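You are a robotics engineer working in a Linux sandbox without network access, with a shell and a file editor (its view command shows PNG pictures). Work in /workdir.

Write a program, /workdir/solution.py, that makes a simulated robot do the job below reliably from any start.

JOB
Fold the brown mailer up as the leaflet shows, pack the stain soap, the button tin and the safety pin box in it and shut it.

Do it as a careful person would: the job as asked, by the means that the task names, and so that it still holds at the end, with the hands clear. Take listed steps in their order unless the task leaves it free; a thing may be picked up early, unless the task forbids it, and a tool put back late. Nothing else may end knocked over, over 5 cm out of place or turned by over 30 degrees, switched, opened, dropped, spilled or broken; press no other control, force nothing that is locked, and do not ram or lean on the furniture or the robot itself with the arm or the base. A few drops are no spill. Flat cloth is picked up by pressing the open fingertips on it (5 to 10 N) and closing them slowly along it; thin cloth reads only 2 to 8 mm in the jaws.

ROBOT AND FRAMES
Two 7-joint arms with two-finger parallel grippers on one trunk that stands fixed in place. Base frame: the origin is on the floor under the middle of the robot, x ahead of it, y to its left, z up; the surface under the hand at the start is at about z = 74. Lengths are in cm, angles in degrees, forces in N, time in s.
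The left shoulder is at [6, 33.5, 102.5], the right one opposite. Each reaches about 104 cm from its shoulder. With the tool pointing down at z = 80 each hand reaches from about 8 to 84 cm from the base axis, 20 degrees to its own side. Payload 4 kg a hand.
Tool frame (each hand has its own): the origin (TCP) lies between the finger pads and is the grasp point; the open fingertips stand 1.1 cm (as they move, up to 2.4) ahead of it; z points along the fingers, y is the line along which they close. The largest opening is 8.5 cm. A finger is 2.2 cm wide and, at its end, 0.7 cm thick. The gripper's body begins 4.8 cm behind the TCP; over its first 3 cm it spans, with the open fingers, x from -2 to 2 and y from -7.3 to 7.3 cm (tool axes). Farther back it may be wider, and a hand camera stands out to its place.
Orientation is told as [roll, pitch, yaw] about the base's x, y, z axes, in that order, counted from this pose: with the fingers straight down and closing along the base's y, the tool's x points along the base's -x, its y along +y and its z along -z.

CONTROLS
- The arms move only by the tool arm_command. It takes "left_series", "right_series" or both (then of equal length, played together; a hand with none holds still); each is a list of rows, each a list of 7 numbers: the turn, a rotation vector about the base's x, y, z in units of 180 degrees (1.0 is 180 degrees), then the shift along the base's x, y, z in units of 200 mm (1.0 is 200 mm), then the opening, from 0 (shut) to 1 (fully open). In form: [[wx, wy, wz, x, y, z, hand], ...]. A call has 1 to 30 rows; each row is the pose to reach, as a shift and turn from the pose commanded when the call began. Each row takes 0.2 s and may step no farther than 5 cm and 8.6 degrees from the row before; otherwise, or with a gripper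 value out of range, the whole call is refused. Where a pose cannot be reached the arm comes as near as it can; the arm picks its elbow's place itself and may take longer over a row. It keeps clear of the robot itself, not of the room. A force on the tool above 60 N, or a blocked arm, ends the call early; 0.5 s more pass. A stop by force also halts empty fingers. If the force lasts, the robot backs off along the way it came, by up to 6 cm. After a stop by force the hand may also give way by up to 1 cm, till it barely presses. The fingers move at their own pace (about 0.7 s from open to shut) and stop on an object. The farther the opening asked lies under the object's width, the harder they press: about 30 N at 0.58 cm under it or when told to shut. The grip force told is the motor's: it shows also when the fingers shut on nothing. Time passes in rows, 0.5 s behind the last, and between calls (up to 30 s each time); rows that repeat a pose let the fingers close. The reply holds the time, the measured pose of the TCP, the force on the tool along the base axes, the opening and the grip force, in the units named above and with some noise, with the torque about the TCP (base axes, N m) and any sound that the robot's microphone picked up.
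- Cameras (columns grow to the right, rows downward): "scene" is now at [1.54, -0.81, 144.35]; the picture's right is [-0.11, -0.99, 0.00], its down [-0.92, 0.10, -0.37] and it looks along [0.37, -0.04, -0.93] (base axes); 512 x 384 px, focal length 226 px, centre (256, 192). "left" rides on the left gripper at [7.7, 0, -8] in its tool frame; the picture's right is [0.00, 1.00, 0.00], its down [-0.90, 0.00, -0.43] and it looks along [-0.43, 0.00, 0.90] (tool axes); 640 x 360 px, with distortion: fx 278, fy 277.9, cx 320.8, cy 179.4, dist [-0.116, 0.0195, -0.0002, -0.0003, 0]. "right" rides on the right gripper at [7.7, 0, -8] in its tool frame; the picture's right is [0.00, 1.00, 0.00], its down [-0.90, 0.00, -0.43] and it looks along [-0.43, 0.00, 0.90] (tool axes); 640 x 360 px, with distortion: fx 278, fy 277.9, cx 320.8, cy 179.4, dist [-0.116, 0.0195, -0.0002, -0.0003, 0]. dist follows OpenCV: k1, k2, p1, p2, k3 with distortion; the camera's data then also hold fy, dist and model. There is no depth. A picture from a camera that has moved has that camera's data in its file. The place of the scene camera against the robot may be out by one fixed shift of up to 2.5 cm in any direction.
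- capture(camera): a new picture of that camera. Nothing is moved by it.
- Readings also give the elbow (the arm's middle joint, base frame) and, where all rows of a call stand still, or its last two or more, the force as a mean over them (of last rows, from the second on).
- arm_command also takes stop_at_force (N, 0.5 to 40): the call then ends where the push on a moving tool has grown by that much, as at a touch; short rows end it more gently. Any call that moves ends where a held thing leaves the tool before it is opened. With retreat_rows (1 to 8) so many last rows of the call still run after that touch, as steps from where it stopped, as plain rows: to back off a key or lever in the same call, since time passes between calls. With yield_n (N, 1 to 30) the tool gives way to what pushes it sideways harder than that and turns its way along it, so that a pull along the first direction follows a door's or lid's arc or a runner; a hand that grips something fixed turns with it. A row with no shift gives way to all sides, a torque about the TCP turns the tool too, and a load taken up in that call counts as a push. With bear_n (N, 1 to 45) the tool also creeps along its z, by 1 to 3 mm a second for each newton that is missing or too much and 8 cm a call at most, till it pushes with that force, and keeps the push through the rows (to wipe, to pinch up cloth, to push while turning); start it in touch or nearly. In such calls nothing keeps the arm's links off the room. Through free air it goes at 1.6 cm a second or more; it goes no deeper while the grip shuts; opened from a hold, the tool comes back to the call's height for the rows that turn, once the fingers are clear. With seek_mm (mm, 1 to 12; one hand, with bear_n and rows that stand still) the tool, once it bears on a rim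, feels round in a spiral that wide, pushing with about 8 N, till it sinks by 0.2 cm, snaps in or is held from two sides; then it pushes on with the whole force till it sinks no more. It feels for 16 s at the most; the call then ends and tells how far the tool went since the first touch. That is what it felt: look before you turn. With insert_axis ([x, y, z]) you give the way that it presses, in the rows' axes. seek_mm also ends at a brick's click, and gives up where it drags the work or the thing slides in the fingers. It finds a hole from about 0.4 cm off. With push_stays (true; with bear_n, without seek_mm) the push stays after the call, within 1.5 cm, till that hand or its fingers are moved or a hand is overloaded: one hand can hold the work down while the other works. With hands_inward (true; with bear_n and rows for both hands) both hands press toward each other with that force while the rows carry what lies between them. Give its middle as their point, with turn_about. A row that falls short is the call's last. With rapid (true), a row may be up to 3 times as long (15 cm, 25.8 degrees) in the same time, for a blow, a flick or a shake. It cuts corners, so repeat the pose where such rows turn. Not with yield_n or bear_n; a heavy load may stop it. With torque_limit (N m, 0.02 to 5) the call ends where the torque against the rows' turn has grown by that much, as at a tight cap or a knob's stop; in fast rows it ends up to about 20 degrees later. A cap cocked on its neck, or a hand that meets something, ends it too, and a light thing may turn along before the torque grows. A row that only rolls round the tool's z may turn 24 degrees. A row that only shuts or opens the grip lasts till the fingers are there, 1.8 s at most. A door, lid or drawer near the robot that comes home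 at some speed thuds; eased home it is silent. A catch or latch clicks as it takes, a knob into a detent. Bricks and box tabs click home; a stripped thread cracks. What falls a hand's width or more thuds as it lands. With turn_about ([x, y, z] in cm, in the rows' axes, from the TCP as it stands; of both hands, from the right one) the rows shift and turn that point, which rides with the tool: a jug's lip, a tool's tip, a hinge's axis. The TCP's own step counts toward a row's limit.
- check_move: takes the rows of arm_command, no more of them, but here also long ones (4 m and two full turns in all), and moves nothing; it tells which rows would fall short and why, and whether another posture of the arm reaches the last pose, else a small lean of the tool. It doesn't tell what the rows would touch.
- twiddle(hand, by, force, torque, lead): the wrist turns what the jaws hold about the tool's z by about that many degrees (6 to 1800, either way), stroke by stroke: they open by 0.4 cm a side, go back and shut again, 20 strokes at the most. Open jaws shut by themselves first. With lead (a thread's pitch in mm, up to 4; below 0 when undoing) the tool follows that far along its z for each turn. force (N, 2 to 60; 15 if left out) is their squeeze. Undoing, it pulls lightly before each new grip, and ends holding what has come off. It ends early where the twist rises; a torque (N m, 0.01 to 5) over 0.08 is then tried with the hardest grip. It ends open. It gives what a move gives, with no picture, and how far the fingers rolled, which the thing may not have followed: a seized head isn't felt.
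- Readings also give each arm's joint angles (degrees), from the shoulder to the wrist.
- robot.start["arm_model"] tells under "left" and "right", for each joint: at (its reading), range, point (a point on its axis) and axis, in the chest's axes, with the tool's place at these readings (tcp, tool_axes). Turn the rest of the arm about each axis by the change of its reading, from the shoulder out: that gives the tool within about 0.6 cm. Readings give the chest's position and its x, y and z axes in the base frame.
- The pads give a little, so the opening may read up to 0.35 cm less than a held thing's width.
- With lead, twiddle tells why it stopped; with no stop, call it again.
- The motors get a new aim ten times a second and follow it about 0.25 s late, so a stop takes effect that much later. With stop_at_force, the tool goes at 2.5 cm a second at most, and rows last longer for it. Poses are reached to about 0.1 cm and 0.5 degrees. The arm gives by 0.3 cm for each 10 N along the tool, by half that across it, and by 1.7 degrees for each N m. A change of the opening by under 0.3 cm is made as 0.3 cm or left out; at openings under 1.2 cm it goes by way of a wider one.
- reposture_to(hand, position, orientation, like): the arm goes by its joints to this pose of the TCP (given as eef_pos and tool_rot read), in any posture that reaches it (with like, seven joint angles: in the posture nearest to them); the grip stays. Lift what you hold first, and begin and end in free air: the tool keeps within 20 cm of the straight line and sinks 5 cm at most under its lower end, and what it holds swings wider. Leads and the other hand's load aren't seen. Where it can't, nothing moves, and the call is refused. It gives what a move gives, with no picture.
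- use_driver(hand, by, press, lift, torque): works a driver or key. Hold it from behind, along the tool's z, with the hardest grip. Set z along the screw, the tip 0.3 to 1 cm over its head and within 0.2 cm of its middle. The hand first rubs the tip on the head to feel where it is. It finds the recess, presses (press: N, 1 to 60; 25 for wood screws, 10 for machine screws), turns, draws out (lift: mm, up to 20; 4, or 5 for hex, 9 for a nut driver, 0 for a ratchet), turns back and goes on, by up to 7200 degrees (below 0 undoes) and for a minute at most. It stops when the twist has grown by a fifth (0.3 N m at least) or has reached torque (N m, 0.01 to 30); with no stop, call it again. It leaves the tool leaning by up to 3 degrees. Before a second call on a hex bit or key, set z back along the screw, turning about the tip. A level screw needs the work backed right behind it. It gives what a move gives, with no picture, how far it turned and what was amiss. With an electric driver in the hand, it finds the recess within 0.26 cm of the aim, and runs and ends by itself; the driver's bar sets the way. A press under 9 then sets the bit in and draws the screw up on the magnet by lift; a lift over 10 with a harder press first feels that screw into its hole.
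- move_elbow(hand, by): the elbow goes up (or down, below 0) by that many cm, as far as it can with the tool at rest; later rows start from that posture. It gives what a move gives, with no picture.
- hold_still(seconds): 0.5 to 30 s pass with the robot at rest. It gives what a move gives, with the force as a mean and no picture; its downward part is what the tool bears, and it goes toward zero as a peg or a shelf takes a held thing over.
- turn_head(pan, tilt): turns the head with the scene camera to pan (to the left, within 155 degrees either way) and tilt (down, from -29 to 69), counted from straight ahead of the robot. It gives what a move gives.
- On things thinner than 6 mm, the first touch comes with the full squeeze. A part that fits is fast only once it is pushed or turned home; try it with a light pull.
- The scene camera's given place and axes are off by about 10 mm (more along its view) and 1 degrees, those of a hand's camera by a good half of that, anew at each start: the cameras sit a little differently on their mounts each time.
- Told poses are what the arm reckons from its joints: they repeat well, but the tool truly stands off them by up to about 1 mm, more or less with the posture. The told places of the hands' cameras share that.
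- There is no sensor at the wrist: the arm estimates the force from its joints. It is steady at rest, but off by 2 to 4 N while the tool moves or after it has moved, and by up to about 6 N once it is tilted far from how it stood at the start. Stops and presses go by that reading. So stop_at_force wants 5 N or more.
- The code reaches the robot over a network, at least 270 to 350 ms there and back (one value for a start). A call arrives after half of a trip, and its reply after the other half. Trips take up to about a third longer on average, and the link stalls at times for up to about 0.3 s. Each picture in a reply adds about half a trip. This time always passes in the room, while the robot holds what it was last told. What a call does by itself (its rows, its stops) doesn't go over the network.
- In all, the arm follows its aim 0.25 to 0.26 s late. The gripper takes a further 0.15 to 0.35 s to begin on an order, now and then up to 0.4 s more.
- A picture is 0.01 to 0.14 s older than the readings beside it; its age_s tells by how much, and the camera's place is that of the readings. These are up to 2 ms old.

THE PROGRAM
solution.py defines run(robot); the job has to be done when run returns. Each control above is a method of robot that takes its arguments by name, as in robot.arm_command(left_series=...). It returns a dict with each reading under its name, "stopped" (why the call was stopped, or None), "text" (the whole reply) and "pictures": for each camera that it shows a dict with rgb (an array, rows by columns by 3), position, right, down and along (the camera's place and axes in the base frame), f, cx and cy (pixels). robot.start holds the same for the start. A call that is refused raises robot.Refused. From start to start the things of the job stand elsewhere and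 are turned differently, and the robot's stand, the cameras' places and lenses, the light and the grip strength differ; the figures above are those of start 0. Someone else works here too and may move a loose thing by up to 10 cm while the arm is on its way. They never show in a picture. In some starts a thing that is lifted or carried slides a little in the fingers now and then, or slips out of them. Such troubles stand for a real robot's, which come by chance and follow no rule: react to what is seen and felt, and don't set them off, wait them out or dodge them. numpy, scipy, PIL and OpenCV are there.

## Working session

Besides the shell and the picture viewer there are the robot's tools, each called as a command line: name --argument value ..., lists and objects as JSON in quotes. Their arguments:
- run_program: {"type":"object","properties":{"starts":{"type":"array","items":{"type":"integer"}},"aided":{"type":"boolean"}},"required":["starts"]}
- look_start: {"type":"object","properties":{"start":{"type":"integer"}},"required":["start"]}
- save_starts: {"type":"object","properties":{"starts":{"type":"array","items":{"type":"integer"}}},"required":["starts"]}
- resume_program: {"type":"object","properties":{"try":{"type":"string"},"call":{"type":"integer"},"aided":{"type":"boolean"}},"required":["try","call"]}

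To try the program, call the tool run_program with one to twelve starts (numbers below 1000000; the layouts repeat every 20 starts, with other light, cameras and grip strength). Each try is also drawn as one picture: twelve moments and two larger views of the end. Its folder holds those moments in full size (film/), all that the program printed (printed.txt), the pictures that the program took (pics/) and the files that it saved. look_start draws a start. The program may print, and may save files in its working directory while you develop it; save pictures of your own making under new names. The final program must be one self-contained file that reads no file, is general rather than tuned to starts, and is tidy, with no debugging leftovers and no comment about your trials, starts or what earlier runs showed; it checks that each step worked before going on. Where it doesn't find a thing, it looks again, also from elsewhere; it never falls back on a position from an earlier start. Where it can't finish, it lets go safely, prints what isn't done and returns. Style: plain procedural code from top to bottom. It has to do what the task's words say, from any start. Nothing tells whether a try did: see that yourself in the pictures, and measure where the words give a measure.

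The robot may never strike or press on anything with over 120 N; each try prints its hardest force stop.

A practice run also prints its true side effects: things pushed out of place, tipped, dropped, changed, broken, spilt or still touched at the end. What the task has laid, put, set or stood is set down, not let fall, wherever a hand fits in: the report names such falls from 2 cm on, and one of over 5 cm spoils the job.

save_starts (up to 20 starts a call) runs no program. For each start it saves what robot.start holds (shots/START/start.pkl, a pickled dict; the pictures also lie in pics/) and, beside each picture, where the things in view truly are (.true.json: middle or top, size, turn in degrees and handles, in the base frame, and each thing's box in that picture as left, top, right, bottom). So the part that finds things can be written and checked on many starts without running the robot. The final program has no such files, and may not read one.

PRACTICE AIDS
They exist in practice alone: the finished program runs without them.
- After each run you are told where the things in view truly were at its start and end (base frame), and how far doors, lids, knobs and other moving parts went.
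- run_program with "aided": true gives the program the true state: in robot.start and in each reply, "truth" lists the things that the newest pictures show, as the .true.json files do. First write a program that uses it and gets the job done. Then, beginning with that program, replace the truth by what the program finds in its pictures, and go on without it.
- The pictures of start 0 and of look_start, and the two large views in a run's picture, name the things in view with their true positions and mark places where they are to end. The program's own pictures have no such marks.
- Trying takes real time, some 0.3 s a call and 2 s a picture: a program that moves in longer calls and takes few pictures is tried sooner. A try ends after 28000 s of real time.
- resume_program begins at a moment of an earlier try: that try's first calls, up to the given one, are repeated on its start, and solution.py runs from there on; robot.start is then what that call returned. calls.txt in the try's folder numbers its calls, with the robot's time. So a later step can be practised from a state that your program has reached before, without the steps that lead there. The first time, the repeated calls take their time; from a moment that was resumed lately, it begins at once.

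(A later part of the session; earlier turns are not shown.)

run_program --starts '[4]' --aided true

```text
start 4: the program ran to its end; ended at 5 s after 7 calls; force stops 0; side effects: none; picture: runs/063_start4/film.png
truly, at the start (base frame, cm): brown mailer middle [40.2, 17.8, 74.1], turned -91.0 degrees; stain soap middle [49.2, -18.9, 75.7], turned -93.0 degrees; brown mailer inside top [40.6, 17.8, 74.3], turned -91.0 degrees; button tin middle [40.3, -17.9, 75.7], turned -97.0 degrees; safety pin box middle [57.6, -19.9, 75.7], turned -102.0 degrees; goods board middle [49.2, -18.9, 74.4], turned -97.0 degrees; brown mailer back wall middle [49.0, 17.6, 74.1], turned to -0.0 degrees (shut 90.0, open 0.0); brown mailer left back ear middle [49.1, 29.1, 74.1], turned to 0.0 degrees (shut 90.0, open 0.0); brown mailer lid middle [57.6, 17.4, 74.1], turned to -0.0 degrees (shut 90.0, open 0.0); brown mailer left lid wing middle [57.9, 27.9, 74.1], turned to 0.0 degrees (shut 90.0, open 0.0); brown mailer left outer wall middle [40.5, 30.3, 74.1], turned to -0.0 degrees (shut 90.0, open 0.0); brown mailer left wall top middle [40.6, 33.8, 74.1], turned to 0.0 degrees (shut 90.0, open 0.0); brown mailer right back ear middle [48.6, 6.1, 74.1], turned to 0.0 degrees (shut 90.0, open 0.0); brown mailer tuck flap middle [65.9, 17.2, 74.1], turned to -0.0 degrees (shut 90.0, open 0.0); brown mailer right lid wing middle [57.4, 6.9, 74.1], turned to 0.0 degrees (shut 90.0, open 0.0); brown mailer left inner wall middle [40.7, 37.2, 74.1], turned to 0.0 degrees (shut 90.0, open 0.0)
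truly, at the end (base frame, cm): brown mailer middle [40.2, 17.8, 74.1], turned -91.0 degrees; stain soap middle [49.2, -18.9, 75.7], turned -93.0 degrees; brown mailer inside top [40.6, 17.8, 74.3], turned -91.0 degrees; button tin middle [40.3, -17.9, 75.7], turned -97.0 degrees; safety pin box middle [57.6, -19.9, 75.7], turned -102.0 degrees; goods board middle [49.2, -18.9, 74.4], turned -97.0 degrees; brown mailer left inner wall middle [40.7, 37.2, 74.1], turned to 0.0 degrees (shut 90.0, open 0.0); brown mailer left wall top middle [40.6, 33.8, 74.1], turned to 0.0 degrees (shut 90.0, open 0.0); mailer leaflet middle [62.5, 54.0, 88.3], turned -90.0 degrees; brown mailer left outer wall middle [40.5, 30.3, 74.1], turned to -0.0 degrees (shut 90.0, open 0.0); brown mailer left front ear middle [31.8, 29.6, 74.1], turned to -0.0 degrees (shut 90.0, open 0.0); brown mailer left back ear middle [49.1, 29.1, 74.1], turned to 0.0 degrees (shut 90.0, open 0.0); brown mailer right inner wall middle [39.7, -1.6, 74.1], turned to 0.0 degrees (shut 90.0, open 0.0); brown mailer right wall top middle [39.8, 1.9, 74.1], turned to 0.0 degrees (shut 90.0, open 0.0); orange t-shirt middle [37.1, 67.6, 77.7], its own corners (two of the hem, then the upper outer ends) [[37.5, 59.7, 74.6], [36.7, 66.9, 74.6], [46.9, 72.5, 74.6], [29.4, 62.1, 74.6]], the middle of its top edge [39.4, 76.0, 75.0], 20% lying open; brown mailer right back ear middle [48.6, 6.1, 74.1], turned to 0.0 degrees (shut 90.0, open 0.0)
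truly, parts that move: brown mailer back wall turns from 90 (shut) to 0 (open) degrees: -0 at the start, -0 to -0 on the way, -0 at the end; brown mailer left back ear turns from 90 (shut) to 0 (open) degrees: 0 at the start, 0 to 0 on the way, 0 at the end; brown mailer lid turns from 90 (shut) to 0 (open) degrees: -0 at the start, -0 to -0 on the way, -0 at the end; brown mailer left lid wing turns from 90 (shut) to 0 (open) degrees: 0 at the start, 0 to 0 on the way, 0 at the end; brown mailer left outer wall turns from 90 (shut) to 0 (open) degrees: -0 at the start, -0 to -0 on the way, -0 at the end; brown mailer left wall top turns from 90 (shut) to 0 (open) degrees: 0 at the start, 0 to 0 on the way, 0 at the end; brown mailer right back ear turns from 90 (shut) to 0 (open) degrees: 0 at the start, 0 to 0 on the way, 0 at the end; brown mailer tuck flap turns from 90 (shut) to 0 (open) degrees: -0 at the start, -0 to -0 on the way, -0 at the end
0 0 every row is in reach
0 -15 every row is in reach
12 0 every row is in reach
12 -15 every row is in reach
24 0 right hand would fall short: row 17, 18 (row 17: the arm would meet the robot's body; short by 0.4 cm and 0.0 degrees; no clear posture reaches the last pose from here; it does with the tool turned by [0.0, 15.0, 0.0] degrees about the base axes)
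24 -15 right hand would fall short: row 13, 14, 15, 16, 17, 18 (row 13: the arm would meet the robot's body; short by 1.0 cm and 0.0 degrees; no clear posture reaches the last pose from here; it does with the tool turned by [0.0, 30.0, 0.0] degrees about the base axes)
dict_keys(['stopped', 'text', 'right hand would fall short', 'truth', 'pictures'])
```

```bash
cd /workdir; ls; cat mk.sh; wc -l dev/*.py | tail -50
```

```text
__pycache__
dev
mk.sh
mont.py
pics
runs
shots
solution.py
start0
tab.py
tab2.py
tab3.py
v
#!/bin/sh
cat dev/lib.py "$@" > solution.py; python3 -m py_compile solution.py
   23 dev/arm.py
    9 dev/e1.py
    5 dev/e10.py
    4 dev/e11.py
   14 dev/e12.py
   15 dev/e13.py
   30 dev/e14.py
   11 dev/e15.py
    6 dev/e16.py
   10 dev/e17.py
    9 dev/e18.py
   21 dev/e19.py
    9 dev/e2.py
   19 dev/e20.py
   23 dev/e21.py
   13 dev/e22.py
   14 dev/e23.py
   18 dev/e24.py
   11 dev/e25.py
    4 dev/e26.py
   19 dev/e27.py
   11 dev/e28.py
   31 dev/e29.py
   18 dev/e3.py
    7 dev/e30.py
    5 dev/e31.py
    5 dev/e32.py
   13 dev/e33.py
   10 dev/e34.py
   20 dev/e4.py
   14 dev/e5.py
   20 dev/e6.py
    3 dev/e7.py
    6 dev/e8.py
   16 dev/e9.py
   35 dev/geo.py
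   20 dev/kin.py
   88 dev/lib.py
   97 dev/lib2.py
  309 dev/st.py
   21 dev/vis.py
 1036 total
```

```bash
cd /workdir; cat dev/lib.py dev/lib2.py
```

```text
import numpy as np, cv2, pickle, json
from scipy.spatial.transform import Rotation as Rot
np.set_printoptions(precision=2, suppress=True, linewidth=200)
R0 = np.diag([-1., 1., -1.])
HANDS = ('left', 'right')
S = {}
class Halt(Exception): pass
def A(*a): return np.array(a, float)
def unit(v): v = np.asarray(v, float); return v / np.linalg.norm(v)
def rot_of(rpy): return Rot.from_euler('xyz', rpy, degrees=True).as_matrix() @ R0
def rpy_of(R): return Rot.from_matrix(R @ R0).as_euler('xyz', degrees=True)
def turn(axis, deg): return Rot.from_rotvec(unit(axis) * np.radians(deg)).as_matrix()
def frame(z, x):
    z = unit(z); x = unit(np.asarray(x, float) - z * np.dot(x, z)); return np.column_stack([x, np.cross(z, x), z])
def measured(h):
    r = S['last']; return np.array(r[h + '_eef_pos'], float), rot_of(r[h + '_tool_rot'])
def begin(robot):
    S['robot'] = robot; S['last'] = robot.start; S['n'] = 0
    for h in HANDS:
        p, R = measured(h); S[h] = [p, R, min(1, robot.start[h + '_gripper_width'] / 8.5)]
    S['truth'] = {}
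    note(robot.start)
def note(r):
    if h_ok(r): S['last'] = r
    for t in r.get('truth') or []: S['truth'][t['name'].replace('brown mailer ', '')] = t
    return r
def h_ok(r): return 'left_eef_pos' in r
def split(R, h):
    z = -R[:, 2]; ax = np.cross([0, 0, 1], z); n = np.linalg.norm(ax)
    tilt = ax / n * np.arctan2(n, z[2]) if n > 1e-9 else np.zeros(3)
    Y = Rot.from_rotvec(-tilt).as_matrix() @ R @ R0; yaw = np.degrees(np.arctan2(Y[1, 0], Y[0, 0]))
    low = -75 if h == 'left' else -285
    return np.r_[np.degrees(tilt[:2]), (yaw - low) % 360 + low]
def join(q): return Rot.from_rotvec([q[0], q[1], 0], degrees=True).as_matrix() @ turn([0, 0, 1], q[2]) @ R0
def steps(a, b, speed, spin, h):
    d = np.linalg.norm(b[0] - a[0]); q = split(b[1], h) - split(a[1], h); w = np.linalg.norm(q[:2]) + abs(q[2]) if np.linalg.norm(q[:2]) > 5 else np.linalg.norm(q) * 1.02
    return max(1, int(np.ceil(max(d / speed, w / spin) - 1e-6)))
def between(a, b, t, h):
    return [a[0] + (b[0] - a[0]) * t, join(split(a[1], h) * (1 - t) + split(b[1], h) * t), b[2]]
def move(left=None, right=None, speed=4., spin=8., **kw):
    """left/right: list of (p,R,open) waypoints (None keeps)."""
    ways = {h: w for h, w in (('left', left), ('right', right)) if w}
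    cur = {h: list(S[h]) for h in ways}; rows = {h: [] for h in ways}
    for i in range(max(len(w) for w in ways.values())):
        nxt = {}
        for h, w in ways.items():
            g = w[min(i, len(w) - 1)]; g = list(g) + [None] * (3 - len(g))
            nxt[h] = [c if x is None else x for x, c in zip(g, cur[h])]
        n = max(steps(cur[h], nxt[h], speed, spin, h) for h in ways)
        for h in ways: rows[h] += [between(cur[h], nxt[h], (k + 1) / n, h) for k in range(n)]
        cur = nxt
    n = len(next(iter(rows.values()))); i = 0
    while i < n:
        args = {}
        for h in ways:
            args[h + '_series'] = [[float(x) for x in (*(Rot.from_matrix(R @ S[h][1].T).as_rotvec() / np.pi), *((p - S[h][0]) / 20), np.clip(o, 0, 1))] for p, R, o in rows[h][i:i + 30]]
        r = note(S['robot'].arm_command(**args, **kw))
        for h in ways: S[h] = rows[h][i:i + 30][-1]
        if r['stopped'] or 'bear_n' in kw or 'out of reach' in r['text']:
            for h in ways: S[h] = [*measured(h), S[h][2]]
        if 'out of reach' in r['text']: print('REACH', [l for l in r['text'].split('\n') if 'out of reach' in l]); raise Halt()
        if r['stopped'] and 'left the tool' in r['stopped'] and not S.get('carry'):
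            k = i + int(r['stopped'].split('row ')[1].split()[0]) - 1
            return move(**{h: rows[h][k:] for h in ways}, speed=4.9, spin=8.5, **kw)
        if r['stopped']:
            if 'as much as was asked' not in r['stopped']: print('STOP', r['stopped']); raise Halt()
            break
        i += 30
    for h in ways:
        e = np.linalg.norm(measured(h)[0] - S[h][0]); w = np.degrees(Rot.from_matrix(measured(h)[1] @ S[h][1].T).magnitude())
        if e > 1.3 or w > 3: print('SHORT', h, round(e, 1), round(w, 1), r[h + '_joint angles'], [l for l in r['text'].split('\n') if not l.startswith(('left_', 'right_', 'time', 'chest', 'head', 'left j', 'right j'))])
    return r
def shot(cam, name=None):
    r = note(S['robot'].capture(camera=cam)); p = r['pictures'][cam]
    if name: pickle.dump(p, open(name + '.pkl', 'wb')); cv2.imwrite(name + '.png', p['rgb'][..., ::-1])
    return p
CAM_P = A(7.7, 0, -8); CAM_R = np.column_stack([A(0, 1, 0), unit([-.903, 0, -.43]), unit([-.43, 0, .903])])
def cam_pose(eye, target, down):
    z = unit(np.array(target, float) - eye); y = unit(np.array(down, float) - z * np.dot(down, z)); C = np.column_stack([np.cross(y, z), y, z])
    R = C @ CAM_R.T
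    return np.array(eye, float) - R @ CAM_P, R
def show(tag=''):
    r = S['last']
    print(tag, 't', r['time_s'], *[f"| {h[0]} {r[h+'_eef_pos']} {r[h+'_tool_rot']} F{r[h+'_wrist_force']} w{r[h+'_gripper_width']} err{np.linalg.norm(measured(h)[0]-S[h][0]):.2f}" for h in HANDS])
def run(robot):
    begin(robot)
    try: main(robot)
    except Halt: pass
TIP = 2.37
def set_box():
    t = S['truth']['brown mailer']; S['c'] = A(t['centre'][0], t['centre'][1], 74.0); S['B'] = turn([0, 0, 1], t['yaw'] + 90)
def W(u, v, z): return S['c'] + S['B'] @ A(u, v, z)
def ori(roll=0, pitch=0, yaw=0, spin=0): return S['B'] @ rot_of([roll, pitch, yaw]) @ turn([0, 0, 1], -spin)
def lean(tu=0, tv=0, yaw=0): return S['B'] @ join([-tv, tu, yaw])
def reach(o): return float(np.interp(o, [0, .2, .35, .5, .65, .8, 1], [2.37, 2.36, 2.29, 2.15, 1.95, 1.68, 1.1]))
def at(u, v, z, R, o=0, off=(0, 0, 0)):
    return [W(u, v, z) - R @ (A(0, 0, reach(o)) + A(*off)), R, o]
def sd(a): return np.sin(np.radians(a))
def cd(a): return np.cos(np.radians(a))
def go(h, way, **kw): return move(**{h: way}, **kw)
def hold(h, u, v, R, o, push=.9):
    go(h, [at(u, v, 1.6, R, o)])
    go(h, [at(u, v, -.6, R, o)], speed=.25, stop_at_force=6)
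    go(h, [[S[h][0] - A(0, 0, push), R, o]] * 2)
def rise(h, dz): go(h, [[S[h][0] + A(0, 0, dz), None, None]])
def draw(h, d): go(h, [[S[h][0] - S[h][1][:, 2] * d, None, None]])
def tip(h):
    p, R = measured(h); return S['B'].T @ (p + R[:, 2] * reach(S[h][2]) - S['c'])
def force(h): return S['B'].T @ np.array(S['last'][h + '_wrist_force'])
SH = {'front wall': 'F', 'back wall': 'B', 'lid': 'LID', 'tuck flap': 'T'}
for a_ in ('left', 'right'):
    for b_, c_ in (('front ear', 'fe'), ('back ear', 'be'), ('outer wall', 'o'), ('wall top', 't'), ('inner wall', 'i'), ('lid wing', 'w')): SH[a_ + ' ' + b_] = a_[0].upper() + c_
def ang(tag, *cams):
    if S.get('quiet'): return
    S['truth'] = {}
    for c in cams: shot(c)
    T = S['truth']; s = ' '.join(f"{SH[k]}={T[k]['now']:.0f}" for k in SH if k in T and abs(T[k]['now']) >= .5)
    m = T.get('brown mailer')
    if m: s += f" box{S['B'].T @ (A(*m['centre']) - S['c'])} y{m['yaw']} tilt{m['tilt']}"
    if S.get('q'): s += ' q' + str(np.round(S['last']['left_joint angles']).astype(int)) + str(np.round(S['last']['right_joint angles']).astype(int))
    print(f"{tag}: {s} | L{tip('left')} F{force('left').round(0)} R{tip('right')} F{force('right').round(0)}")
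def chain(lengths, angles, side=0):
    p = A(0, .15); t = 0
    for l, a in zip(lengths, angles): t += a; p = p + l * A(cd(t), sd(t))
    return p + side * A(sd(t), -cd(t))
def aim(a, x): return S['B'] @ frame(-np.array(a, float), x)
def touch(P, n, R, o=0):
    d = R.T @ S['B'] @ -unit(n)
    return at(*P, R, o, A(1.05 * np.clip(d[0] * 8, -1, 1), (.65 + o * 4.25) * np.clip(d[1] * 8, -1, 1), 0))
def tilted(az, tilt, cam=1):
    """wrist leans toward azimuth az (0=+u, 90=+v); tips level; cam=1: camera on the side of the lean, -1: opposite"""
    d = A(cd(az), sd(az), 0)
    return aim(d * sd(tilt) + A(0, 0, cd(tilt)), cam * d)
def tips(u, v, z, R, o):
    d = R.T @ A(0, 0, -1)
    return at(u, v, z, R, o, A(1.05 * np.clip(d[0] * 8, -1, 1), 0, 0))
def press(h, u, v, R, o, depth=1.0):
    go(h, [tips(u, v, 1.3, R, o)]); go(h, [tips(u, v, .3 - depth, R, o)], speed=.5)
def sym(P): return P+[(u,-v) for u,v in P[::-1]]
WING=[(12.1,8.2),(12.9,10.2),(14.0,11.8),(15.3,13.0),(16.7,13.6),(20.4,13.6),(22.3,8.2)]
EAR=[(5.95,8.95),(5.95,14.2),(10.2,14.2),(11.5,11.7),(11.7,8.95)]
PAN={'base':(None,None,None,sym([(-5.65,9.3),(5.65,9.3)])),
'F':('base',(-5.65,0),(0,1,0),sym([(-11.9,8.9),(-5.65,8.9)])),
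'B':('base',(5.65,0),(0,-1,0),sym([(5.65,8.9),(11.95,8.9)])),
'L':('B',(11.95,0),(0,-1,0),sym([(11.95,8.2),(22.9,8.2)])),
'T':('L',(22.9,0),(0,-1,0),sym([(22.9,7.75),(26.6,7.75),(28,7.15),(28.6,5.75)]))}
for n,s in (('L',1),('R',-1)):
    m=lambda P,k=1:[(k*u,s*v) for u,v in P]
    PAN[n+'fe']=('F',(0,s*8.95),(s,0,0),m(EAR,-1)); PAN[n+'be']=('B',(0,s*8.95),(s,0,0),m(EAR))
    PAN[n+'w']=('L',(0,s*8.2),(s,0,0),m(WING))
    PAN[n+'o']=('base',(0,s*9.3),(s,0,0),m([(-5.85,9.3),(-5.85,15.65),(5.85,15.65),(5.85,9.3)]))
    PAN[n+'t']=(n+'o',(0,s*15.65),(s,0,0),m([(-5.45,15.65),(-5.45,16.3),(5.45,16.3),(5.45,15.65)]))
    PAN[n+'i']=(n+'t',(0,s*16.3),(s,0,0),m([(-5.4,16.3),(-5.2,22.45),(-4,22.45),(-4,22.8),(-2,22.8),(-2,22.45),(2,22.45),(2,22.8),(4,22.8),(4,22.45),(5.2,22.45),(5.4,16.3)]))
def frames(ang):
    F={}
    for n,(par,piv,ax,P) in PAN.items():
        if par is None: F[n]=(np.eye(3),np.zeros(3)); continue
        R=turn(ax,ang.get(n,0)); p=A(*piv,.15); Rp,tp=F[par]; F[n]=(Rp@R,Rp@(p-R@p)+tp)
    return F
def spot(name, angles, u, v, gap=0):
    """place and outward normal of the underside point (u, v) of a panel"""
    R, t = frames(angles)[name]
    return R @ A(u, v, -gap) + t, R @ A(0, 0, -1)
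def heard(r): return [l for l in r['text'].split('\n') if not l.startswith(('left', 'right', 'time', 'chest', 'head'))]
def st(tag, h, r): ang(f'{tag} w{r[h + "_gripper_width"]} f{r[h + "_gripper_force"]} {heard(r)}', 'scene', h)
from scipy.optimize import least_squares
def arm(h, q):
    m = S['robot'].start['arm_model'][h] if 'arm_model' in S['robot'].start else AM0[h]; R = np.eye(3); t = np.zeros(3); P = []
    for a, p, d in zip(m['axis'], np.array(m['point']), np.array(q) - m['at']):
        P.append(R @ p + t); r = turn(a, d); t = R @ (p - r @ p) + t; R = R @ r
    c = A(*S['last']['chest position'])
    return R @ m['tcp'] + t + c, R @ np.array(m['tool_axes']).T, np.array(P) + c
def joints(h, p, R, swivel):
    s = 1 if h == 'left' else -1
    def res(q):
        pp, RR, P = arm(h, q); d = unit(P[5] - P[1]); up = unit(A(0, 0, 1) - d * d[2]); e = P[3] - P[1]
        return np.r_[pp - p, (RR - R).ravel() * 20, .1 * (np.degrees(np.arctan2(s * e @ np.cross(up, d), e @ up)) - swivel)]
    lo = A(-175, 0, -175, 2, -175, 0, -180); hi = A(175, 126, 175, 145, 175, 117, 180)
    return min((least_squares(res, A(0, 30, 0, 100, 0, 55, k), bounds=(lo, hi), x_scale=50, ftol=1e-4) for k in (-90, 90)), key=lambda r: r.cost).x
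def posture(h, g, swivel=0):
    q = joints(h, g[0], g[1], swivel); print('from', np.round(S['last'][h + '_joint angles']))
    r = note(S['robot'].reposture_to(hand=h, position=[float(x) for x in g[0]], orientation=[float(x) for x in rpy_of(g[1])], like=[float(x) for x in q]))
    S[h] = [g[0], g[1], S[h][2]]
    print('posture', h, q.round(), np.round(r[h + '_joint angles']), heard(r), np.linalg.norm(measured(h)[0] - g[0]).round(2))
AM0 = {'left': {'at': [18.99, 24.37, -21.71, 78.53, 8.99, 78.74, 139.38], 'range': [[-175.0, 175.0], [-126.0, 126.0], [-175.0, 175.0], [2.0, 145.0], [-175.0, 175.0], [-117.0, 117.0], [-175.0, 175.0]], 'point': [[6.0, 33.0, -12.84], [6.18, 33.51, 0.0], [14.59, 31.29, 19.16], [22.41, 27.97, 38.42], [37.51, 14.16, 34.46], [45.38, 7.37, 32.4], [45.39, 7.36, 15.66]], 'axis': [[0.0, 0.0, -1.0], [0.3254, 0.9456, 0.0], [0.3902, -0.1343, 0.9109], [0.6209, 0.7689, -0.1527], [0.7439, -0.6393, -0.1946], [0.6519, 0.7583, 0.0006], [0.0009, 0.0, -1.0]], 'slides': [False, False, False, False, False, False, False], 'tcp': [45.4, 7.36, 1.45], 'tool_axes': [[-1.0, 0.0012, -0.0009], [0.0012, 1.0, 0.0], [0.0009, 0.0, -1.0]]}, 'right': {'at': [-37.67, 33.37, -78.41, 84.64, 32.63, 88.11, 140.25], 'range': [[-175.0, 175.0], [-126.0, 126.0], [-175.0, 175.0], [2.0, 145.0], [-175.0, 175.0], [-117.0, 117.0], [-175.0, 175.0]], 'point': [[6.0, -33.0, -12.84], [5.67, -33.43, 0.0], [14.44, -41.0, 17.57], [23.27, -47.65, 35.48], [38.96, -33.93, 35.16], [47.1, -27.15, 34.82], [47.1, -27.13, 18.07]], 'axis': [[0.0, 0.0, 1.0], [0.6112, 0.7915, 0.0], [-0.4354, 0.3362, -0.8351], [-0.5247, 0.6591, 0.5388], [-0.769, -0.6384, 0.032], [-0.6387, 0.7694, -0.0002], [-0.0008, -0.0004, 1.0]], 'slides': [False, False, False, False, False, False, False], 'tcp': [47.11, -27.12, 3.87], 'tool_axes':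 [[-1.0, 0.0009, -0.0008], [0.0009, 1.0, 0.0004], [0.0008, 0.0004, -1.0]]}}
```

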